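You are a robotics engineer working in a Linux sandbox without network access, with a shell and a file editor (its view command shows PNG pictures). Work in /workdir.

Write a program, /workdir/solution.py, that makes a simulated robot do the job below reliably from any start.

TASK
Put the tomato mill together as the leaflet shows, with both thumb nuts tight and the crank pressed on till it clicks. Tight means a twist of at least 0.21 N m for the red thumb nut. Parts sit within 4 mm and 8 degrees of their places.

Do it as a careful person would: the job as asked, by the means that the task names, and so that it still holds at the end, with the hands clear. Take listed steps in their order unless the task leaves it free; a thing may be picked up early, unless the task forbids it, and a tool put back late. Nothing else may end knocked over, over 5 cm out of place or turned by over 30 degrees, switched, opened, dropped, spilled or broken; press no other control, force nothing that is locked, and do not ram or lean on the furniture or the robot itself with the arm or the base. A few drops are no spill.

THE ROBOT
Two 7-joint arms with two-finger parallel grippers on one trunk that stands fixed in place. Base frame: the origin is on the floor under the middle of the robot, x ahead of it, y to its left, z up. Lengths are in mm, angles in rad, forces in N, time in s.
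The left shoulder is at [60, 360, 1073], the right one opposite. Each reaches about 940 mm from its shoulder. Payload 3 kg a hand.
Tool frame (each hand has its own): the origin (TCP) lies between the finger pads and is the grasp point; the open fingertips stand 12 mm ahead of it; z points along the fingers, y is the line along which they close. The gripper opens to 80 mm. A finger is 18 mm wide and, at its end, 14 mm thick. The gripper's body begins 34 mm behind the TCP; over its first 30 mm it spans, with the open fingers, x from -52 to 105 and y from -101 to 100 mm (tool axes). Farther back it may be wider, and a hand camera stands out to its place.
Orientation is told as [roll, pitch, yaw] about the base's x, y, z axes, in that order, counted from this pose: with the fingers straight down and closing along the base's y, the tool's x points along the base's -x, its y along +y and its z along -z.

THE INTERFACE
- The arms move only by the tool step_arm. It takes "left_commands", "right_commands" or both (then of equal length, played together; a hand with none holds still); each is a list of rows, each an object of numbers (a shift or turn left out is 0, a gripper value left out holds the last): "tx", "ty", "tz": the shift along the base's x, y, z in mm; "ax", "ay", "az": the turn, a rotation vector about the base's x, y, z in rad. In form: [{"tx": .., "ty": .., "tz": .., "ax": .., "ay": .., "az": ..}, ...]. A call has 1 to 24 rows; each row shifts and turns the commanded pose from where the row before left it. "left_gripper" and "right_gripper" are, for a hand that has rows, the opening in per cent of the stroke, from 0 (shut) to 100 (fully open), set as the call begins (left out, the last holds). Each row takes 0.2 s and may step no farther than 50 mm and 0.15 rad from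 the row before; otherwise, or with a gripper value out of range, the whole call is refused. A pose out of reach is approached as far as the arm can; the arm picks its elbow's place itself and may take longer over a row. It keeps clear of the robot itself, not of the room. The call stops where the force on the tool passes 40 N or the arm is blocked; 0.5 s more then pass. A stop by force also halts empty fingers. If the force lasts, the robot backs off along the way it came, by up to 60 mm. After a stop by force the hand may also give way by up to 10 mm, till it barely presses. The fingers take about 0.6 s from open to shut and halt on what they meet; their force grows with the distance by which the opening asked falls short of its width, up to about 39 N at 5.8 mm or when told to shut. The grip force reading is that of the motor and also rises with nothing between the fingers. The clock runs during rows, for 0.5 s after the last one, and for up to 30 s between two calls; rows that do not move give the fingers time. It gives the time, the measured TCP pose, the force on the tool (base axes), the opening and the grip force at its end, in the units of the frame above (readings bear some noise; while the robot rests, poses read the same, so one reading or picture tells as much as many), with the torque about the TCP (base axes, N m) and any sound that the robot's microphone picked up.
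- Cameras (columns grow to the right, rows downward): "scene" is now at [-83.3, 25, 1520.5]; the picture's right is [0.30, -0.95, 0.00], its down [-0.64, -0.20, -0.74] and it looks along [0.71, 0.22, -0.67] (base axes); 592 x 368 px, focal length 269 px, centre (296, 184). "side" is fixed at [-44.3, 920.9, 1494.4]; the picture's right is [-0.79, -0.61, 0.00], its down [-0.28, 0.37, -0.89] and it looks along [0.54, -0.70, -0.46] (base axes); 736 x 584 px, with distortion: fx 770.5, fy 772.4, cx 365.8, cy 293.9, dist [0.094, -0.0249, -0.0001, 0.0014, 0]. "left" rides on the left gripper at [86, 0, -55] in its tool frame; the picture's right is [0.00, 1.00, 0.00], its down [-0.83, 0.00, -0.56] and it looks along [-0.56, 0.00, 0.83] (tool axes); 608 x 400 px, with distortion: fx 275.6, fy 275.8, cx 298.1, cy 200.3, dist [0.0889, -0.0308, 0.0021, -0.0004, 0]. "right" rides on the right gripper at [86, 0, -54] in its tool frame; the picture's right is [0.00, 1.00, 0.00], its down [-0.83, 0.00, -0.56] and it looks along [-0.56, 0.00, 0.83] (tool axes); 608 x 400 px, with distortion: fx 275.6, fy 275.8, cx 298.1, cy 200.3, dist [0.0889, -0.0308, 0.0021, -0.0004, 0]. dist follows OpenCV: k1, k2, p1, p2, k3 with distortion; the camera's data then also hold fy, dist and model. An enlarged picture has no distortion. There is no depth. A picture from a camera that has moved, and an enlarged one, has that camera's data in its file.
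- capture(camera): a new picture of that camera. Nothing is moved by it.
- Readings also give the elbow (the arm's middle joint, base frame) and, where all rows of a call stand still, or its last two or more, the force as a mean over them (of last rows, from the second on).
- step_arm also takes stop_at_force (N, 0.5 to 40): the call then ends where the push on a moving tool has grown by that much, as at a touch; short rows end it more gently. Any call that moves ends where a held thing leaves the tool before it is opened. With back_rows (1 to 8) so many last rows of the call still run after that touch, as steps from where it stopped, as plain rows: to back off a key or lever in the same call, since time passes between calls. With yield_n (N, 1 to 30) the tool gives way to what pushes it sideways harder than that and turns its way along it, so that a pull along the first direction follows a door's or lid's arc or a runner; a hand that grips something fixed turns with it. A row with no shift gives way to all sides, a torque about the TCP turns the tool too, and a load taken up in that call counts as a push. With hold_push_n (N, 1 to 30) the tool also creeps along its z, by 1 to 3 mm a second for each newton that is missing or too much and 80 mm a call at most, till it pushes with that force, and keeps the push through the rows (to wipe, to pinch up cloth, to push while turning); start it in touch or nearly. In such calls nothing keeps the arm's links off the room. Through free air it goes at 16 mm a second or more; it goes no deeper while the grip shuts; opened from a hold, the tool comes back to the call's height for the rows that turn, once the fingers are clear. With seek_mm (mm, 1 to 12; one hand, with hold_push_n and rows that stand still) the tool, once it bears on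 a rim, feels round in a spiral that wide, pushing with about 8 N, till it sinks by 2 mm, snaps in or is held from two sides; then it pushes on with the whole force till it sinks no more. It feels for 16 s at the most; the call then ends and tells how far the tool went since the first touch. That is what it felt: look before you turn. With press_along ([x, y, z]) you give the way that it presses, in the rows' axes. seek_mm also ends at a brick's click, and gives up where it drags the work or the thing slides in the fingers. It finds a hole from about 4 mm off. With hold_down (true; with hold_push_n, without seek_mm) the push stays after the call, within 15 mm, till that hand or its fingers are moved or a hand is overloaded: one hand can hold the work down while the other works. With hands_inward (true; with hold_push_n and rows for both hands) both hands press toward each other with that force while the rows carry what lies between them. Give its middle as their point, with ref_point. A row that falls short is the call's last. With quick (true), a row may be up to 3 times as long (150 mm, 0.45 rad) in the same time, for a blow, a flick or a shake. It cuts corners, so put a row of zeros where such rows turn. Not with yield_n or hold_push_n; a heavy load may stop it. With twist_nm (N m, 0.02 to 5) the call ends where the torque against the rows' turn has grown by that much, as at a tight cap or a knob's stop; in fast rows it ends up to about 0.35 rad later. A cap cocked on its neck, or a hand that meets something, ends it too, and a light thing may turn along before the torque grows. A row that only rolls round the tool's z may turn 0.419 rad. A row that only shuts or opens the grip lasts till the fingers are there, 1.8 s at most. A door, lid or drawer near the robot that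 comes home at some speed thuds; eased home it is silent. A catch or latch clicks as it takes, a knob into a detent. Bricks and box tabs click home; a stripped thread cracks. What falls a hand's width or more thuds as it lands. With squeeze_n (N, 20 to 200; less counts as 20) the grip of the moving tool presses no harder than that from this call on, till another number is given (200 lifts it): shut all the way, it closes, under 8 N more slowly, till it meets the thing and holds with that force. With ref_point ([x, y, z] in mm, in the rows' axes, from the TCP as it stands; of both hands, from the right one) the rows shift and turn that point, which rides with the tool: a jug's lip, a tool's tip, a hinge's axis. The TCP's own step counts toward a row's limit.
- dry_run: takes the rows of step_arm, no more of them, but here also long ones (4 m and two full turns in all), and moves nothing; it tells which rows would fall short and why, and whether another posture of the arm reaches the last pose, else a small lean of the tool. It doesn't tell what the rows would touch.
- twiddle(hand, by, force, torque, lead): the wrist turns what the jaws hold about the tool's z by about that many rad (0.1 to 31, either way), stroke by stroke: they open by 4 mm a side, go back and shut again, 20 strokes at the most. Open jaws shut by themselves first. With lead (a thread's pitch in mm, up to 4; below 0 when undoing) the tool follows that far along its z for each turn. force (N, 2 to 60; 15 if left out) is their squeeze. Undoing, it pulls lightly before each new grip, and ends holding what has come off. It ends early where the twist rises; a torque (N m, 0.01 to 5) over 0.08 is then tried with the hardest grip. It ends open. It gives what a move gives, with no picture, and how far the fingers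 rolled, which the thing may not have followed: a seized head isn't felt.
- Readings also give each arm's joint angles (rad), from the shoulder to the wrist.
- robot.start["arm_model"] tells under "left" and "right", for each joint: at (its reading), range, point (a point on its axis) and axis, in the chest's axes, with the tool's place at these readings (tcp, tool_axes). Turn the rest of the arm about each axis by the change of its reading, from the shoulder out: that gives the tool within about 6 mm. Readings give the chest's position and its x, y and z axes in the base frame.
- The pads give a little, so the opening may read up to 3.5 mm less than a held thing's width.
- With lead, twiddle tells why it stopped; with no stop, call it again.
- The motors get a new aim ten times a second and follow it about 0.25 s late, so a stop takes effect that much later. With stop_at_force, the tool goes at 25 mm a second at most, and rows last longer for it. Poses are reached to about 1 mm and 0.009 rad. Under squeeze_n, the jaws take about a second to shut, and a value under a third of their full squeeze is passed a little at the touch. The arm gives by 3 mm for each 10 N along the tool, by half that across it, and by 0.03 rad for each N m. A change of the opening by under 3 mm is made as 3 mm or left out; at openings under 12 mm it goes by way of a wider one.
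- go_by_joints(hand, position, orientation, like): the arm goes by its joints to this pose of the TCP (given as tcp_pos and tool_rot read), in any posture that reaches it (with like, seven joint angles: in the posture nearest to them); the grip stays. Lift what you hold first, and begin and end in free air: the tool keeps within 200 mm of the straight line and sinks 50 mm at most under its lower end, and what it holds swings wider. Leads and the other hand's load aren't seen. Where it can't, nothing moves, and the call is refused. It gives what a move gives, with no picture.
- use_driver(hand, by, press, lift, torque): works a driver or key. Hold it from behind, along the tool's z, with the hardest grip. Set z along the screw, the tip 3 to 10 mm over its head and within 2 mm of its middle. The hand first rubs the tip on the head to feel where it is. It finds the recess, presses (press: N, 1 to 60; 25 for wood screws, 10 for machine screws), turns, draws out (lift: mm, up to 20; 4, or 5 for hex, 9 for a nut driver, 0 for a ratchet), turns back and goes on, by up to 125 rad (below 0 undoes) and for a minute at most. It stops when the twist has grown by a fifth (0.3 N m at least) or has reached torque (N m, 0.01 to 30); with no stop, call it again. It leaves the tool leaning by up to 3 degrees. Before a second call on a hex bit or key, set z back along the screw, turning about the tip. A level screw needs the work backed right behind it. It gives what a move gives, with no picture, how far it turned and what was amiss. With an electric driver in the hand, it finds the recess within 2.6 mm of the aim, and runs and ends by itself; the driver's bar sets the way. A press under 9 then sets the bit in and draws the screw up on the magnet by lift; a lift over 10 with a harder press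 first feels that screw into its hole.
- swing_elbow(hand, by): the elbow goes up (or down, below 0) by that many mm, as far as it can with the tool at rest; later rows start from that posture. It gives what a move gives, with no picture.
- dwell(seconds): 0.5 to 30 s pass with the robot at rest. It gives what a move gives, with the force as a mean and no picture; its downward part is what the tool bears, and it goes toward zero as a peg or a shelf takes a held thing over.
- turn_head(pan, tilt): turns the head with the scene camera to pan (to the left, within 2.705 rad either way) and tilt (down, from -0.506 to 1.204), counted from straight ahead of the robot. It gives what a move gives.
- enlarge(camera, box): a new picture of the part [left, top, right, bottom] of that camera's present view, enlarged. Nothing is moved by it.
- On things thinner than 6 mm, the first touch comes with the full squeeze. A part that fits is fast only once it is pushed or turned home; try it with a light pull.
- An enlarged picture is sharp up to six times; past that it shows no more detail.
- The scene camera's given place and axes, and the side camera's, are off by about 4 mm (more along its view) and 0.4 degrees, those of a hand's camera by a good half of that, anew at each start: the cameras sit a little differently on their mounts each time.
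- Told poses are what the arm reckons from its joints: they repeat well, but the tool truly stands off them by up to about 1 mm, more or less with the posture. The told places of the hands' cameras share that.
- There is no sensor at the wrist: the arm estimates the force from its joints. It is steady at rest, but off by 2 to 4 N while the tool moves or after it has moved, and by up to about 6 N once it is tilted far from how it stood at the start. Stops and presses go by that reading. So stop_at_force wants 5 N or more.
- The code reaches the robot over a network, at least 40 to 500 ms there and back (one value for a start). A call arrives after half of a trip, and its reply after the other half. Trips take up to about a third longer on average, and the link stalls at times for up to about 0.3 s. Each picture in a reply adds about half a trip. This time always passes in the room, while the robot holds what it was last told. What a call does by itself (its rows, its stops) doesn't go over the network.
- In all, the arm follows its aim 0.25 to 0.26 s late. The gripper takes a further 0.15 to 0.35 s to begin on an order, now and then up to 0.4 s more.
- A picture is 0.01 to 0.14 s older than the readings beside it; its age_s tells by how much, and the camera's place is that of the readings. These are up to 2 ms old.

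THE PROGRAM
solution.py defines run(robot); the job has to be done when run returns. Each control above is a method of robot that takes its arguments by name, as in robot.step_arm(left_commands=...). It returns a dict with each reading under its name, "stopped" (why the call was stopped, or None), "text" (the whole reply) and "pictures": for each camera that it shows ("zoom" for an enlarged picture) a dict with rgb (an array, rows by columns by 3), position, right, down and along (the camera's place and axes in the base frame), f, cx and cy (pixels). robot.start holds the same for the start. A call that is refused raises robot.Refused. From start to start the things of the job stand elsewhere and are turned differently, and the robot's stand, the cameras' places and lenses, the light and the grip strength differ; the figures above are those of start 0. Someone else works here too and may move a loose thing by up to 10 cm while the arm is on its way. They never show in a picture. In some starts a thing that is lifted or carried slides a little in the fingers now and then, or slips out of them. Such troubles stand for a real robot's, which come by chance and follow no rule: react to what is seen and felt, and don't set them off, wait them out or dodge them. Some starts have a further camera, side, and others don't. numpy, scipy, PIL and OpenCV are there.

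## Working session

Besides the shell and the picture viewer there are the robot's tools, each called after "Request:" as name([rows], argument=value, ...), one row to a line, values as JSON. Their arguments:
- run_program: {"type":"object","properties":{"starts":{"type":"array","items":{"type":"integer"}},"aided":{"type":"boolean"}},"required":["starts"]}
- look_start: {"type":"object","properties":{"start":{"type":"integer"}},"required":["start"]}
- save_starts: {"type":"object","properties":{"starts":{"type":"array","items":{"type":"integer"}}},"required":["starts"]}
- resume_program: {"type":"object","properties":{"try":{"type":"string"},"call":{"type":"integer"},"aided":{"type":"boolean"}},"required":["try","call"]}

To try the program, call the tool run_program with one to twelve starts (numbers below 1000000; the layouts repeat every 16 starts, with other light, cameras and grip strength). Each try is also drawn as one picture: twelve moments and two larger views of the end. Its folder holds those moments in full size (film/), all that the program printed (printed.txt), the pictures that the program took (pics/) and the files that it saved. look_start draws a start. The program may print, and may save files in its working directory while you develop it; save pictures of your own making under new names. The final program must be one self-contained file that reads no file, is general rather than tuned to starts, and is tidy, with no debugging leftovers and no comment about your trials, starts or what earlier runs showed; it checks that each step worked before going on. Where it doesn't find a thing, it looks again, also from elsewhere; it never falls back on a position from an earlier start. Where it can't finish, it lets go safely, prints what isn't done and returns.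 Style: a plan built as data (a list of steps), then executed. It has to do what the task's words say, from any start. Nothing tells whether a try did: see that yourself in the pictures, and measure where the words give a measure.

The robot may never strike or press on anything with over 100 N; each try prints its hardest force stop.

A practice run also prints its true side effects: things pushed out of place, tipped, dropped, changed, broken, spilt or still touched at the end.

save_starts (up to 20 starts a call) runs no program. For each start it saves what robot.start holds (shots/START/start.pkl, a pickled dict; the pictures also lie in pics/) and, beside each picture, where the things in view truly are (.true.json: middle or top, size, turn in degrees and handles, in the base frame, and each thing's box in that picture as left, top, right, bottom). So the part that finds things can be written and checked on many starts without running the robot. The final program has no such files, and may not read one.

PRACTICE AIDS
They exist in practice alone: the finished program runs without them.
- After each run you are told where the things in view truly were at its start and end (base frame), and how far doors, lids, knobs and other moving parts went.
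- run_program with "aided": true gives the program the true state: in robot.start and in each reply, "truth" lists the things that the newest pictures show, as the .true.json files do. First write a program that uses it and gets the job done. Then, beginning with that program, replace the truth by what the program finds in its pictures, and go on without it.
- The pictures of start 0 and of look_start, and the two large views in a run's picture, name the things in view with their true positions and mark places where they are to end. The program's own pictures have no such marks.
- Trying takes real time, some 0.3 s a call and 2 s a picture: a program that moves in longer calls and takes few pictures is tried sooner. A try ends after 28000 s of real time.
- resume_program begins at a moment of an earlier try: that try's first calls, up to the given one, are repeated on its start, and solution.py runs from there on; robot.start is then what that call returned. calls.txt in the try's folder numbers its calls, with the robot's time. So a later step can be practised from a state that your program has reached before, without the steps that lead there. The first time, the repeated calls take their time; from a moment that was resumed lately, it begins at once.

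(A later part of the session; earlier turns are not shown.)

```bash
cd /workdir && cat src/e_arm.py src/f_space.py
```

```text
# ---------------------------------------------------------------- arms

DOWN = np.diag([-1.0, 1.0, -1.0])
PICTURE = np.array([608, 400])
TOUCH = 6.0
ROW_KEYS = ('tx', 'ty', 'tz', 'ax', 'ay', 'az')


class Setback(Exception):
    """Something did not go as meant; the step may be tried again."""


def heading(yaw, pitch=0.0):
    """The tool's axes: fingers down, leaning by pitch about their closing line, turned by yaw."""
    return turn(Z * yaw) @ turn(Y * pitch) @ DOWN


@dataclass
class Load:
    """What a hand holds: its name, its pose in the tool's frame, and the stretch of it between the pads."""
    name: str
    pose: np.ndarray
    hold: 'Hold'
    up: np.ndarray = None  # the direction in the tool's frame that pointed up where it lay


class Arm:
    """One arm with its gripper and hand camera."""

    def __init__(self, robot, name):
        self.robot, self.name = robot, name
        self.side = 1 if name == 'left' else -1
        self.model = {k: np.array(v, float) for k, v in robot.start['arm_model'][name].items()}
        self.chest = pose(robot.start['chest position'], np.array(robot.start['chest axes'], float).T)
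        self.shoulder = apply(self.chest, self.model['point'][0])
        self.rest = pose(self.shoulder + (260, 0, 120), heading(-0.4 * self.side))
        self.note(robot.start)
        self.aim, self.load = self.tool, None
        self.lens = robot.start['pictures'][name]
        self.mount = self.told_mount = inverse(self.tool) @ told_camera(self.lens)

    def note(self, reply):
        def get(key):
            return np.array(reply[f'{self.name}_{key}'], float)

        self.tool = pose(get('tcp_pos'), Rotation.from_euler('xyz', get('tool_rot')).as_matrix() @ DOWN)
        self.joints, self.force, self.gap = get('joint angles'), get('force'), float(get('finger_gap'))
        self.reply = reply
        return reply

    def forward(self, joints):
        """The tool's pose and each joint's point and axis at these angles."""
        R, p, points, axes = self.chest[:3, :3], self.chest[:3, 3], [], []
        for point, axis, by in zip(self.model['point'], self.model['axis'], joints - self.model['at']):
            points.append(R @ point + p)
            axes.append(R @ axis)
            R = R @ turn(axis * by)
            p = points[-1] - R @ point
        return pose(R @ self.model['tcp'] + p, R @ self.model['tool_axes'].T), np.array(points), np.array(axes)

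    def posture(self, T):
        """Easy joint angles, elbow up, that put the tool at T, or None."""
        wrist = apply(T, (0, 0, -207))
        if np.linalg.norm(wrist - self.shoulder) > 803:
            return None
        low, high = self.model['range'].T + np.array([[0.1], [-0.1]])
        low[3], high[3] = 0.62, high[3] + 0.07
        middle, free = (low[6] + high[6]) / 2, np.array([1, 1, 0.15, 1, 1, 1, 1.0])
        q, worst = np.array([0, 0.3, 0, 2.0, 0, 0.9, 0]), math.inf
        for count in range(30):
            now, points, axes = self.forward(q)
            miss = np.concatenate([(T[:3, 3] - now[:3, 3]) / 400, rotvec(T[:3, :3] @ now[:3, :3].T)])
            before, worst = worst, np.abs(miss).max()
            if worst < 0.002:
                return q if low[6] <= q[6] <= high[6] and abs(q[2]) < 0.7 else None
            if count > 8 and worst > 0.97 * before:
                break
            jac = np.vstack([np.cross(axes, now[:3, 3] - points).T / 400, axes.T])
            step = free * (jac.T @ np.linalg.solve(jac * free @ jac.T + 0.002 * np.eye(6), miss))
            q = q + step * min(1.0, 0.6 / np.abs(step).max())
            q[:6] = q[:6].clip(low[:6], high[:6])
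            q[6] = (q[6] - middle + math.pi) % (2 * math.pi) + middle - math.pi
        return None

    def strain(self, joints):
        """How near the joints are to their ends, or the arm to its full stretch."""
        low, high = self.model['range'].T
        slack = np.r_[joints - low, high - joints, joints[3] - 0.5]
        return float(np.square((1 - slack / 0.7).clip(0)).sum())

    def azimuth(self, point):
        return math.atan2(point[1] - self.shoulder[1], point[0] - self.shoulder[0])

    def play(self, rows, **options):
        """One step_arm call; gives why it stopped, if it did."""
        reply = self.note(self.robot.step_arm(**{f'{self.name}_commands': rows}, **options))
        for row in rows:
            step = np.array([row.get(k, 0.0) for k in ROW_KEYS])
            self.aim = nudged(self.aim, step, self.aim[:3, 3])
        if reply['stopped'] or 'hold_push_n' in options or not self.is_at(self.aim, 4.0):
            self.aim = self.tool
        return reply['stopped']

    def is_at(self, T, within):
        off = inverse(self.tool) @ T
        return np.linalg.norm(off[:3, 3]) < within and np.linalg.norm(rotvec(off)) < within / 100

    def follow(self, corners, pace=40.0, **options):
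        """Go through these poses in straight lines, at most pace mm a row; gives why it stopped, if it did."""
        steps, at = [], self.aim
        for T in corners:
            step = np.r_[T[:3, 3] - at[:3, 3], rotvec(T[:3, :3] @ at[:3, :3].T)]
            count = math.ceil(max(np.linalg.norm(step[:3]) / pace, np.linalg.norm(step[3:]) / 0.14))
            if np.abs(step).max() > 1e-6:
                steps, at = steps + [step / count] * count, T
        rows = [dict(zip(ROW_KEYS, map(float, step))) for step in steps]
        for k in range(0, len(rows), 24):
            stopped = self.play(rows[k:k + 24], **options)
            if stopped:
                return stopped
        return None

    def swing_to(self, T, joints):
        """Go to pose T by the joints, into that posture; gives why it stopped, if it did."""
        angles = Rotation.from_matrix(T[:3, :3] @ DOWN).as_euler('xyz')
        reply = self.note(self.robot.go_by_joints(hand=self.name, position=T[:3, 3].tolist(),
                                                  orientation=angles.tolist(), like=joints.tolist()))
        self.aim = T if self.is_at(T, 4.0) else self.tool
        return reply['stopped']

    def advance(self, shift, pace):
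        """Shift the tool gently, and stop at a touch; gives why it stopped, if it did."""
        return self.follow([shifted(self.aim, shift)], pace, stop_at_force=TOUCH)

    def home_in(self, T, point=(0, 0, 0)):
        """Take out the arm's small errors, so that this point of the tool comes to where T puts it."""
        for _ in range(4):
            miss = np.r_[apply(T, point) - apply(self.tool, point), rotvec(T[:3, :3] @ self.tool[:3, :3].T)]
            if np.linalg.norm(miss[:3]) < 0.35 and np.linalg.norm(miss[3:]) < 0.004:
                return
            self.follow([nudged(self.aim, 0.8 * miss, apply(self.aim, point))])

    def jaws(self, gap, **options):
        share = float(np.clip(100 * gap / STROKE, 0, 100))
        self.play([{}] * 5, **{f'{self.name}_gripper': share}, **options)

    def twiddle(self, **options):
        reply = self.note(self.robot.twiddle(hand=self.name, **options))
        self.aim = self.tool
        return reply

    def roll(self, by):
        """Roll about the tool's z and rest; gives the twist against a clockwise roll."""
        self.play([dict(zip(ROW_KEYS[3:], (by * self.tool[:3, 2]).tolist())), {}, {}, {}])
        return -self.tool[:3, 2] @ self.reply[f'{self.name}_wrist_torque']

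    def proof_twist(self, twist):
        """Grip what lies between the open jaws and turn it by small steps, up to that twist; gives the twist felt."""
        gap, felt = self.gap, []
        self.roll(-0.4)
        idle = np.mean([self.roll(0.035) for _ in range(6)])
        self.jaws(0)
        while len(felt) < 4 or len(felt) < 16 and np.mean(felt[-4:]) < twist:
            felt.append(self.roll(0.035) - idle)
        self.jaws(gap)
        return np.mean(felt[-4:])

    def holds(self):
        return self.load is not None and -4.5 < self.gap - self.load.hold.width < 3.0

    def check_load(self):
        if self.load and not self.holds():
            name, self.load = self.load.name, None
            raise Setback(f'the {name} has slipped out')

    def viewpoint(self, point, azimuth, slant, distance):
        """The tool's pose from which the camera sees a point along that azimuth, slant rad off the plumb line."""
        R = heading(azimuth, float(np.clip(0.5 - slant, 0, 0.3)))
        sight = turn(Z * azimuth) @ (math.sin(slant), 0, -math.cos(slant))
        return pose(point - distance * sight - R @ self.mount[:3, 3], R)

    def pixel(self, point):
        """Where a point lies in the camera's whole picture, and how deep."""
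        local = apply(inverse(self.tool @ self.mount), point)
        depth = max(local[2], 30.0)
        return local[:2] / depth * self.lens['f'] + (self.lens['cx'], self.lens['cy']), depth

    def sees(self, point):
        return np.all(np.abs(self.pixel(point)[0] - PICTURE / 2) < PICTURE / 2 - 10)

    def zoom(self, point, radius):
        """An enlarged view of the ball of that radius round a point."""
        middle, depth = self.pixel(point)
        height = np.clip(2 * radius * self.lens['f'] / depth, PICTURE[1] / 6, PICTURE[1])
        size = np.floor(PICTURE * height / PICTURE[1])
        corner = np.rint(np.clip(middle - size / 2, 0, PICTURE - size))
        box = [int(b) for b in (*corner, *(corner + size))]
        picture = self.robot.enlarge(camera=self.name, box=box)['pictures']['zoom']
        self.tool = told_camera(picture) @ inverse(self.told_mount)
        hand = [(Mesh(*finger_solids(self.gap)), self.tool)]
        if self.load:
            hand.append((MESHES[kind_of(self.load.name)], self.tool @ self.load.pose))
        return View(picture, self.tool, self.mount, hand)

    def sight_fingers(self):
        """Find how the camera sits on the hand from views of the open fingers; gives those views."""
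        views = [self.zoom(apply(self.tool, (2, side * 50, -3)), 21) for side in (-1, 1)]
        for view in views:
            view.hidden_by = []
        fingers, tool = Mesh(*finger_solids(STROKE)), views[0].tool
        T = tool
        for doubt in (3.0, 0.7):
            T, sure = fit(fingers, T, views, [doubt] * 3, (0.003, 0.001, 0.003), tool, (0, 0, 0), 800)
        if sure > 0.4:
            self.mount = inverse(T) @ tool @ self.mount
        return views if sure > 0.4 else []


# ---------------------------------------------------------------- free space

WALL, SILL, SILL_FROM = 570.0, 60.0, 235.0  # in the board's frame: the wall past its right end, with a window sill


def kind_of(name):
    return name.split()[-1]


def hand_boxes(gap, load=None):
    """The gripper, with a margin round its body, and what it holds, as boxes (low, high) in the tool's frame."""
    boxes = [((-22, -104, -64), (22, 104, -31)), ((-35, -104, -110), (35, 104, -58)),
             ((-56, -22, -110), (0, 22, -40)), ((68, -20, -90), (112, 20, -43)),
             ((0, -12, -110), (80, 12, -62)), ((-52, -52, -270), (52, 52, -105))]
    finger = ((9, 0, 14.3, -6, 9.4), (6.3, 0, 14.3, -6, 12), (10, 8, 20.5, -14, -6), (11, 12, 26, -34, -14))
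    for (half, inner, outer, top, bottom), side in itertools.product(finger, (-1, 1)):
        ys = sorted((side * (gap / 2 + inner), side * (gap / 2 + outer)))
        boxes.append(((-half, ys[0], top), (half, ys[1], bottom)))
    if load:
        points = apply(load.pose, MESHES[kind_of(load.name)].verts)
        boxes.append((points.min(0), points.max(0)))
    return np.array(boxes, float)


def box_corners(boxes):
    ends = np.array(list(itertools.product((0, 1), repeat=3)))
    return np.where(ends[:, None], boxes[:, 1], boxes[:, 0]).reshape(-1, 3)


BOARD_RIM = np.array([(x, y, 0) for x in np.arange(-BOARD_X, BOARD_X, 3) for y in (-BOARD_Y, BOARD_Y)]
                     + [(x, y, 0) for x in (-BOARD_X, BOARD_X) for y in np.arange(-BOARD_Y, BOARD_Y, 3)])


class Space:
    """The room that the board, the counter, the wall and the given things leave."""

    def __init__(self, poses):
        clouds = [apply(T, MESHES[kind_of(name)].cloud) for name, T in poses.items() if name != 'board']
        self.things = np.concatenate(clouds + [apply(poses['board'], FIXTURES.cloud)])
        self.points = np.r_[self.things, apply(poses['board'], BOARD_RIM)].astype(np.float32)
        self.to_board = inverse(poses['board'])

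    def headroom(self, points, radius=0.0):
        """How far the nearest of these balls is from the board, the counter or the wall."""
        x, y, z = apply(self.to_board, points).T
        off_board = (np.abs(x) > BOARD_X + radius) | (np.abs(y) > BOARD_Y + radius)
        by_sill = np.abs(z - SILL_FROM - 35) < 35 + radius
        return float((np.minimum(z + BOARD_THICKNESS * off_board, WALL - SILL * by_sill - x) - radius).min())

    def hand_room(self, T, boxes, also=np.zeros((0, 3))):
        """The least gap round a hand at T, up to 30 mm; also gives further points to keep off."""
        corners = box_corners(boxes)
        room = min(30.0, self.headroom(apply(T, corners)))
        if room < 0:
            return room
        local = apply(inverse(T), np.r_[self.points, also])
        local = local[np.all((local > corners.min(0) - room) & (local < corners.max(0) + room), 1)]
        for low, high in boxes:
            outside = np.maximum(np.maximum(low - local, local - high), 0)
            room = min(room, math.sqrt(np.einsum('ij,ij->i', outside, outside).min(initial=900.0)))
        return room

    def arm_room(self, arm, joints):
        """The least gap round the elbow, the forearm and the wrist."""
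        points = arm.forward(joints)[1]
        balls = np.array([points[3], (points[3] + points[4]) / 2, points[4]])
        nearest = min(np.linalg.norm(self.points - ball, axis=1).min() for ball in balls)
        return min(self.headroom(balls, 85.0), nearest - 85.0)

    def effort(self, arm, poses, boxes, least, also=np.zeros((0, 3))):
        """What it costs to put the hand at these poses, or None if it is out of reach or has under least mm."""
        room = 30.0
        if np.linalg.norm(flat(poses[0][:3, 3] - arm.rest[:3, 3] * (1, -1, 1))) < 270:
            return None
        for T in poses:
            room = min(room, self.hand_room(T, boxes, also))
            if room < least:
                return None
        strain = 0.0
        for T in poses[:1] + poses[1:][-1:]:
            joints = arm.posture(T)
            if joints is None or self.arm_room(arm, joints) < 0:
                return None
            strain = max(strain, arm.strain(joints))
        across = max(0.0, -arm.side * poses[0][1, 3])
        return strain + across / 250 + 0.25 * max(0.0, least + 2.0 - room)

    def line_is_free(self, T, shift, boxes, least):
        shares = np.linspace(0, 1, int(np.linalg.norm(shift) // 15) + 2)[1:]
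        return all(self.hand_room(shifted(T, share * shift), boxes) >= least for share in shares)

    def way_out(self, arm, T, boxes, level, least):
        """A way from pose T up to that level, stepping aside first if it must: its two corners and the last posture."""
        least = min(least, self.hand_room(T, boxes) - 0.7)
        directions = [-T[:3, 2]] + [R @ X for R in spins(np.eye(3), 8)]
        for aside in [np.zeros(3)] + [d * far for far in (30, 70) for d in directions] * int(T[2, 3] < level):
            out = shifted(T, aside)
            rise = Z * max(0.0, level - out[2, 3])
            if self.line_is_free(T, aside, boxes, least) and self.line_is_free(out, rise, boxes, least):
                joints = arm.joints if T is arm.aim and T[2, 3] >= level else arm.posture(shifted(out, rise))
                if joints is not None:
                    return [out, shifted(out, rise)], joints
        return None, None

    def route(self, arm, goal):
        """A way to the goal through free air: poses on the way up, across and down, and the posture if it is far."""
        boxes = hand_boxes(arm.gap, arm.load)
        top = BOARD_TOP + CLEAR + boxes[:, 1, 2].max()
        near = np.linalg.norm(goal[:3, 3] - arm.aim[:3, 3]) < 150
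        ends = min(self.hand_room(T, boxes) for T in (arm.aim, goal)) - 1
        for least, level in itertools.product((15.0, 6.0, 1.5), [0.0] * int(near) + [top, top + 50, top + 110, top - 60]):
            (up, first), (down, last) = (self.way_out(arm, T, boxes, level, least) for T in (arm.aim, goal))
            if first is None or last is None:
                continue
            count = math.ceil(max(np.linalg.norm((up[1] - down[1])[:3, 3]) / 25, np.abs(last - first).max() / 0.09))
            postures = np.linspace(first, last, count + 1)[1:-1]
            across = [arm.forward(q)[0] for q in postures]
            if all(self.hand_room(T, boxes) >= (least if level else max(min(least, ends), 1.0)) for T in across) \
                    and all(self.arm_room(arm, q) > -15 for q in postures):
                return up, across, down[::-1], last if level else None
        raise Setback(f'the {arm.name} hand has no free way')
```

```bash
cd /workdir && cat src/g_bench.py src/h_grips.py
```

```text
# ---------------------------------------------------------------- finding things

SURE = 0.36
THINGS = ('leaflet', 'bowl', 'bar', 'disc', 'crank', 'first nut', 'second nut', 'rotor', 'spring', 'bush')
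BULKY = ('leaflet', 'bowl', 'bar')
VANTAGES = ((0.0, 0.45, 560), (0.6, 0.45, 430), (-0.6, 0.45, 430), (0.0, 0.15, 430))  # side, slant, distance


class Bench:
    """Where everything is, and the looking that finds it out."""

    def __init__(self, robot):
        self.robot = robot
        self.arms = [Arm(robot, 'left'), Arm(robot, 'right')]
        self.poses, self.fitted, self.overview = {}, [], None

    def space(self, *without):
        return Space({name: T for name, T in self.poses.items() if name not in without})

    def solids(self, *without):
        """The known things as (mesh, pose), to be allowed for in pictures."""
        return [(FIXTURES if name == 'board' else MESHES[kind_of(name)], T)
                for name, T in self.poses.items() if name not in without]

    def place(self, name, T):
        """Note a thing's pose; the fitted parts go with the bowl."""
        if name == 'bowl':
            for part in self.fitted:
                self.poses[part] = T @ inverse(self.poses['bowl']) @ self.poses[part]
        self.poses[name] = T

    def on_mill(self, name):
        middle = apply(inverse(self.poses['bowl']) @ self.poses[name], MESHES[kind_of(name)].middle)
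        return np.linalg.norm(flat(middle)) < 140 and middle[2] > SEAT

    def move(self, arm, goal):
        """Bring a hand to the goal; long ways go by the joints, which keeps the elbow up."""
        up, across, down, joints = self.space().route(arm, goal)
        stopped = None
        if joints is not None:
            with suppress(self.robot.Refused):
                stopped, up = arm.follow(up), []
                stopped, across = stopped or arm.swing_to(down[0], joints), []
        stopped = stopped or arm.follow(up + across + down + [goal])
        arm.check_load()
        if stopped or not arm.is_at(goal, 4.0):
            raise Setback(f'the {arm.name} hand did not get there ({stopped})')

    def park(self, arm):
        if not arm.is_at(arm.rest, 20):
            self.move(arm, arm.rest)

    def travel(self, arm, goal):
        """Bring a hand to the goal, with the other one out of its way."""
        self.park(self.other(arm))
        self.move(arm, goal)

    def other(self, arm):
        return self.arms[arm is self.arms[0]]

    def nearer_arm(self, point):
        return min(self.arms, key=lambda arm: np.linalg.norm(point - arm.shoulder))

    def viewpoints(self, arm, name, point, distance):
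        """Two free poses that show a point from directions about square to each other, or none."""
        space, boxes, options = self.space(), hand_boxes(STROKE), []
        others = [cloud for mesh, T in self.solids(name, *self.fitted) for cloud in [apply(T, mesh.cloud) - point]]
        others = np.concatenate(others)
        others = others[others[:, 2] > 12]
        for side in np.arange(-4, 5) * 0.4:
            for slant, stretch in ((0.5, 1.0), (0.5, 1.35), (0.25, 1.35), (0.4, 1.9)):
                T = arm.viewpoint(point, arm.azimuth(point) + side, slant, distance * stretch)
                sight = unit(apply(T, arm.mount[:3, 3]) - point)
                blocked = np.linalg.norm(np.cross(others, sight), axis=1).min(initial=99) < 10
                effort = space.effort(arm, [T], boxes, 15.0)
                if effort is not None:
                    options.append((side, effort + stretch + 2 * blocked + 0.1 * abs(side), T))
                    if not blocked:
                        break
        pairs = [(a[1] + b[1] + abs(abs(a[0] - b[0]) - 1.6), a[2], b[2])
                 for a, b in itertools.combinations(options, 2) if a[0] != b[0]]
        best = min(pairs, key=lambda pair: pair[0])[1:] if pairs else []
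        return sorted(best, key=lambda T: angle_between(T[:3, 0], arm.tool[:3, 0]))

    def close_views(self, arm, name, point, radius):
        views = []
        for T in self.viewpoints(arm, name, point, 150 + 1.2 * radius):
            self.travel(arm, T)
            if arm.gap < STROKE - 5:
                arm.jaws(STROKE)
            views.append(arm.zoom(point, radius))
            views[-1].hidden_by = views[-1].hand + self.solids(name)
        return views

    def inspect(self, name, arm=None):
        """Look closely where a thing is thought to be; tells whether it is there, and notes its pose."""
        kind, guess, views = kind_of(name), self.poses[name], []
        point, radius = apply(guess, MESHES[kind].middle), min(MESHES[kind].radius, 118) + 14
        for viewer in [arm] if arm else [self.nearer_arm(point), self.other(self.nearer_arm(point))]:
            views = views or self.close_views(viewer, name, point, radius)
        T, sure = identify(kind, guess, views) if views else (guess, 0.0)
        socket = apply(self.poses['board'], np.add(SOCKET, 7 * Z))
        if sure < SURE or kind != 'rotor' and np.linalg.norm(apply(T, MESHES[kind].middle) - socket) < 8:
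            return False
        self.place(name, T)
        return True

    def take_overview(self, side, slant, distance):
        """Views of the whole work top from above: (spots, view) for small things, and wide views."""
        board, tiles, wide = self.poses['board'], [], []
        for arm in self.arms:
            centre = apply(board, (-230 * arm.side, 20, 0))
            for stretch in (1.0, 0.85, 1.2):
                T = arm.viewpoint(centre, side - 0.15 * arm.side, slant, distance * stretch)
                if self.space().effort(arm, [T], hand_boxes(STROKE), 15.0) is not None:
                    break
            else:
                continue
            self.move(arm, T) if distance > 500 else self.travel(arm, T)
            wide.append(arm.zoom(centre, 1000))
            for x, y in itertools.product((60, 240, 420), (-110, 80, 270)):
                spot = apply(board, (-x * arm.side, y, -3))
                tiles.append((grid(spot, 105, 3.0), arm.zoom(spot, 150)))
        return tiles, wide

    def candidates(self, name):
        """Poses at which the overview seems to show a thing, likeliest first."""
        kind = kind_of(name)
        core, (tiles, wide) = ROUND_CORES.get(kind, MESHES[kind]), self.overview
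        if kind in BULKY:
            offsets = itertools.product((-330, 0, 330), (350,) if kind == 'leaflet' else (50,))
            spots = [apply(self.poses['board'], (x, y, -14 * (kind == 'leaflet'))) for x, y in offsets]
            tiles = [(grid(spot, (250, 170), 5.0), view) for spot in spots for view in wide]
        hits, slack = [], 4.0 if kind in BULKY else 2.2
        for spots, view in tiles:
            view.hidden_by = view.masked = view.hand + self.solids(name)
            best = distinct(scan(core, WAYS_OF_LYING[kind], spots, [view], slack)[:150], core, 25, 2)
            hits += [(score, T, view) for score, T in best]
        checked = []
        for score, T, view in sorted(hits, key=lambda hit: -hit[0])[:10]:
            T, sure = fit(core, T, [view], (slack, slack, 1.0), (min(0.1, 3 / core.radius),) * 3, count=250)
            checked.append((score + sure * colours_agree(core, T, [view]), T))
        return [T for _, T in distinct(sorted(checked, key=lambda hit: -hit[0]), core, 25, 3)]

    def search(self, name):
        """Look for a thing all over the work top, from one vantage after another."""
        for vantage in [None] * (self.overview is not None) + list(VANTAGES):
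            if vantage:
                self.overview = self.take_overview(*vantage)
            for T in self.candidates(name):
                self.place(name, T)
                if name == 'leaflet' or self.inspect(name):
                    return
        raise Setback(f'the {name} is nowhere to be seen')

    def locate(self, name, arm=None):
        """Make sure of a thing's pose, with that arm's camera if one is given."""
        if name in self.poses and self.inspect(name, arm):
            return
        self.overview = None
        self.search(name)
        if arm and not self.inspect(name, arm):
            raise Setback(f'the {arm.name} hand cannot see the {name}')

    def find_board(self):
        for rise, pitch in ((140, -0.05), (200, -0.25), (90, 0.1)):
            for arm in self.arms:
                over = pose(arm.shoulder + (310, -140 * arm.side, rise), heading(-0.15 * arm.side, pitch))
                arm.follow([shifted(arm.aim, Z * max(0.0, over[2, 3] - arm.aim[2, 3] - 80)), over])
                arm.jaws(STROKE)
                arm.sight_fingers()
            views = [arm.zoom(apply(arm.tool, 400 * Z), 1000) for arm in self.arms]
            spots = grid(np.array([600, 0, BOARD_TOP - BOARD_THICKNESS]), (350, 250), 8.0)
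            hits = distinct(scan(MESHES['board'], WAYS_OF_LYING['board'], spots, views, 7.0), MESHES['board'], 20, 4)
            tries = [fit(MESHES['board'], T, views, (6, 6, 1), (0.001, 0.001, 0.015), count=900) for _, T in hits]
            T, sure = max(tries, key=lambda t: t[1])
            if sure > SURE:
                return self.place('board', T)
        raise Setback('the board is nowhere to be seen')

    def calibrate(self, arm):
        """Settle how a hand's camera sits, from steep and slanting views of the bowl."""
        point, views, finger_views = apply(self.poses['bowl'], 110 * Z), [], []
        for side, slant in ((-1.1, 0.55), (-1.1, 0.1), (0.0, 0.6), (1.1, 0.1), (1.1, 0.55)):
            T = arm.viewpoint(point, arm.azimuth(point) + side, slant, 300)
            if self.space().effort(arm, [T], hand_boxes(STROKE), 15.0) is not None:
                self.travel(arm, T)
                views.append(arm.zoom(point, 130))
                finger_views = finger_views or arm.sight_fingers()
        if len(views) > 2 and finger_views:
            arm.mount = fit_camera(arm.mount, self.poses['bowl'], views, finger_views)[0]

    def survey(self):
        """Find everything once, so that the hands can keep clear of it; a missing part is sought again in its turn."""
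        self.find_board()
        for name in THINGS:
            with suppress(Setback):
                self.search(name)
            for arm in self.arms * (name == 'bowl' and name in self.poses):
                with suppress(Setback):
                    self.calibrate(arm)


# ---------------------------------------------------------------- ways to take a part and to put it down

STEEPEST = math.radians(52)
STANDOFF, SNUG = 45.0, 1.2  # how far back the hand starts its way in, and the least gap round it


@dataclass
class Hold:
    """An upright stretch of a part that the pads can take, and the heights for the TCP on it, best first."""
    width: float
    span: tuple
    heights: tuple
    x: float = 0.0
    round: bool = True  # else the jaws can close only along the part's y


HOLDS = {
    'disc': [Hold(22.0, (3.2, 17), (21.5,))],
    'rotor': [Hold(8.0, (31, 98), (80, 65, 50))],
    'spring': [Hold(17.0, (0, 34), (37, 28, 17))],
    'bar': [Hold(25.6, (0, 7), (9,), x, False) for x in (0, -35, 35)],
    'bush': [Hold(24.0, (5.5, 14.5), (18.5, 10, 1))],
    'nut': [Hold(29.6, (4, 17), (15.5, 10.5, 3))],
    'crank': [Hold(21.8, (0, 19), (14,), 0, False), Hold(25.0, (26, 42), (34,), 63)],
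}
ROLLERS = ('spring', 'bush', 'nut')


@dataclass
class Move:
    """One carry: the arm, where it takes its load with the jaws that far open, and where it leaves it."""
    cost: float
    arm: Arm
    load: Load
    pick: np.ndarray
    opening: float
    leave: np.ndarray = None
    fits: bool = False


def askew(load):
    """The angle between a load's upright and the line of the fingers."""
    return angle_between(load.pose[:3, 2], -Z)


def tool_poses(kind, T):
    """The ways to put the pads on a part at pose T: (cost, tool pose, hold), likeliest first."""
    axis, found = T[:3, 2], []
    level = unit(np.cross(Z if abs(axis[2]) < 0.998 else X, axis))
    for order, hold in enumerate(HOLDS[kind]):
        first, count = (level, 24) if hold.round else (T[:3, 1], 2)
        for spin, lean in itertools.product(np.arange(count) * 2 * math.pi / count, np.radians(range(-180, 180, 5))):
            closing = turn(axis * spin) @ first
            fingers = turn(closing * lean) @ -axis
            if angle_between(fingers, -Z) < STEEPEST:
                R = np.c_[np.cross(closing, fingers), closing, fingers]
                cost = 2 * abs(lean) + 0.7 * angle_between(fingers, -Z) + abs(closing[2]) + order
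                found += [(cost + 0.4 * rank, pose(apply(T, (hold.x, 0, height)), R), hold)
                          for rank, height in enumerate(hold.heights)]
    return sorted(found, key=lambda way: way[0])


def roomy_grip(space, T, own, tool, hold):
    """The tool's pose, raised as far as it must be, and the opening with which the hand gets round a part, or None."""
    line = apply(T, [(hold.x, 0, z) for z in np.arange(*hold.span, 0.5)])
    for rise in (0, 2, 4, 6, 9):
        raised = shifted(tool, rise * Z)
        x, _, z = apply(inverse(raised), line).T
        if ((np.abs(x) < 8) & (z > -6) & (z < 11)).sum() > 8:
            for spare in (16, 8):
                if space.hand_room(raised, hand_boxes(hold.width + spare), own) >= SNUG:
                    return 0.1 * rise + (16 - spare) / 16, raised, hold.width + spare
    return None


def best_move(space, arms, name, T, wanted, ending, failed):
    """The cheapest carry that starts with a wanted grip on a part at pose T and has an ending, or None."""
    own, endings, moves = apply(T, MESHES[kind_of(name)].cloud), {}, []
    for floor, first, hold in tool_poses(kind_of(name), T):
        if len(moves) > 40 or any(move.cost < floor for move in moves):
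            break
        grip = wanted(Load(name, inverse(first) @ T, hold)) and roomy_grip(space, T, own, first, hold)
        if not grip:
            continue
        price, tool, opening = grip
        load, boxes = Load(name, inverse(tool) @ T, hold, tool[2, :3]), hand_boxes(opening)
        way = [tool @ pose(-back * Z) for back in (0, 12, 25, STANDOFF)]
        for arm in arms:
            tried = any(arm is old.arm and np.allclose(tool, old.pick, atol=(0.4, 0.4, 0.4, 6)) for old in failed)
            effort = None if arm.posture(tool) is None else space.effort(arm, way, boxes, SNUG, own)
            if effort is None:
                continue
            spin = load.pose[:3, 0] * (name in ('rotor', 'bar', 'crank'))
            key = arm.name, *np.r_[load.pose[:3, 2:].flat, spin, load.up].round(1)
            if key not in endings:
                endings[key] = ending(arm, load)
            if endings[key]:
                cost, leave = endings[key]
                moves.append(Move(floor + price + effort + 1.5 * tried + cost, arm, load, tool, opening, leave))
    return min(moves, key=lambda move: move.cost, default=None)


def fitting(space, arm, load, step, seat):
    """The easiest pose in which the tool can leave its load on the seat: (cost, pose), or None."""
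    boxes, options = hand_boxes(load.hold.width + 9), []
    count = 2 if kind_of(load.name) == 'bar' else 24
    for k, R in enumerate(spins(np.eye(3), count)):
        seated = seat @ pose(R=R) @ inverse(load.pose)
        over = shifted(seated, Z * (CLEAR - step.seat[2]))
        if arm.posture(over) is None:
            continue
        for fall in np.arange(0, step.fall + 1, 2):
            tool = shifted(seated, fall * Z)
            if space.hand_room(tool, boxes) >= SNUG:
                effort = space.effort(arm, [tool, shifted(tool, 15 * Z), over], boxes, SNUG)
                if effort is not None:
                    options.append((effort + 0.05 * fall + step.facing * (k > 0), tool))
                break
    return min(options, key=lambda option: option[0], default=None)


def free_spots(space, board, radius, giver, taker):
    """Clear places on the board where one arm may leave a part for an arm to take: (cost, spot), best first."""
    near = (giver.shoulder + taker.shoulder) / 2 * (1, 0.7, 1) + 420 * X
    spots = apply(board, grid(np.zeros(3), (BOARD_X - 40 - radius, max(BOARD_Y - 45 - radius, 0)), 30.0))
    room = np.array([np.linalg.norm(flat(space.things[::4] - spot), axis=1).min() for spot in spots]) - radius
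    reach = np.max([np.linalg.norm(flat(spots - arm.shoulder), axis=1) for arm in (giver, taker)], 0)
    costs = np.linalg.norm(flat(spots - near), axis=1) / 200 + (110 - room).clip(0) / 40 + (reach - 650).clip(0) / 50
    kept = []
    for k in np.argsort(costs):
        if room[k] > 15 and reach[k] < 770 and all(np.linalg.norm(spots[k] - other) > 80 for _, other in kept):
            kept.append((costs[k], spots[k]))
    return kept


def setting_down(space, arm, load, ups, spots):
    """The best pose in which the tool can leave its load on one of the spots: (cost, pose), or None.

    ups are the directions in the tool's frame that may then point up, best first."""
    mesh, boxes = MESHES[kind_of(load.name)], hand_boxes(load.hold.width + 12)
    for rank, up in enumerate(ups):
        lowest = (apply(load.pose, mesh.verts) @ up).min()
        fall = max(0.3, lowest - (box_corners(boxes) @ up).min() + SNUG + 0.2)
        if fall > 3.0 + 0.5 * rank or angle_between(up, -Z) > STEEPEST:
            continue
        for price, spot in spots[:6]:
            options = []
            for R in spins(swing(DOWN @ up, Z) @ DOWN, 12):
                tool = pose(spot - flat(R @ apply(load.pose, mesh.middle)) + (fall - lowest) * Z, R)
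                effort = space.effort(arm, [tool, shifted(tool, 30 * Z), tool @ pose(-STANDOFF * Z)], boxes, SNUG)
                if effort is not None:
                    options.append((0.4 * rank + 0.3 * fall + price + effort, tool))
            if options:
                return min(options, key=lambda option: option[0])
    return None


def choose_move(bench, step, failed):
    """The next carry for a part: to its seat if a grip allows that, else to where and how it can be taken better."""
    name, kind = step.name, kind_of(step.name)
    T, space, seat = bench.poses[name], bench.space(name), bench.poses['bowl'] @ pose(step.seat)
    if not bench.on_mill(name):
        move = best_move(space, bench.arms, name, T,
                         lambda load: askew(load) < step.askew + 0.01 and (load.hold.x == 0 or kind == 'bar'),
                         lambda arm, load: fitting(space, arm, load, step, seat), failed)
        if move:
            return replace(move, fits=True)
    hold = HOLDS[kind][0]
    square = Load(name, inverse(pose(hold.heights[0] * Z, DOWN)), hold)
    able = [arm for arm in bench.arms if fitting(space, arm, square, step, seat)] or [bench.nearer_arm(seat[:3, 3])]
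    spots = {arm: free_spots(space, bench.poses['board'], MESHES[kind].radius, arm, arm if arm in able else able[0])
             for arm in bench.arms}
    upright = np.radians(range(0, 41 if kind == 'rotor' else 16, 5))
    for leans in [upright] + [upright + math.pi / 2] * int(kind in ROLLERS and T[2, 2] < -0.3) + [None]:
        def ending(arm, load):
            axis = load.pose[:3, 2]
            ups = [load.up] if leans is None else [turn(unit(np.cross(axis, -Z)) * lean) @ axis for lean in leans]
            return setting_down(space, arm, load, ups, spots[arm])

        move = best_move(space, bench.arms, name, T,
                         lambda load: leans is None or askew(load) < leans[-1] + STEEPEST, ending, failed)
        if move:
            return move
    raise Setback(f'no hand can get at the {name}')
```

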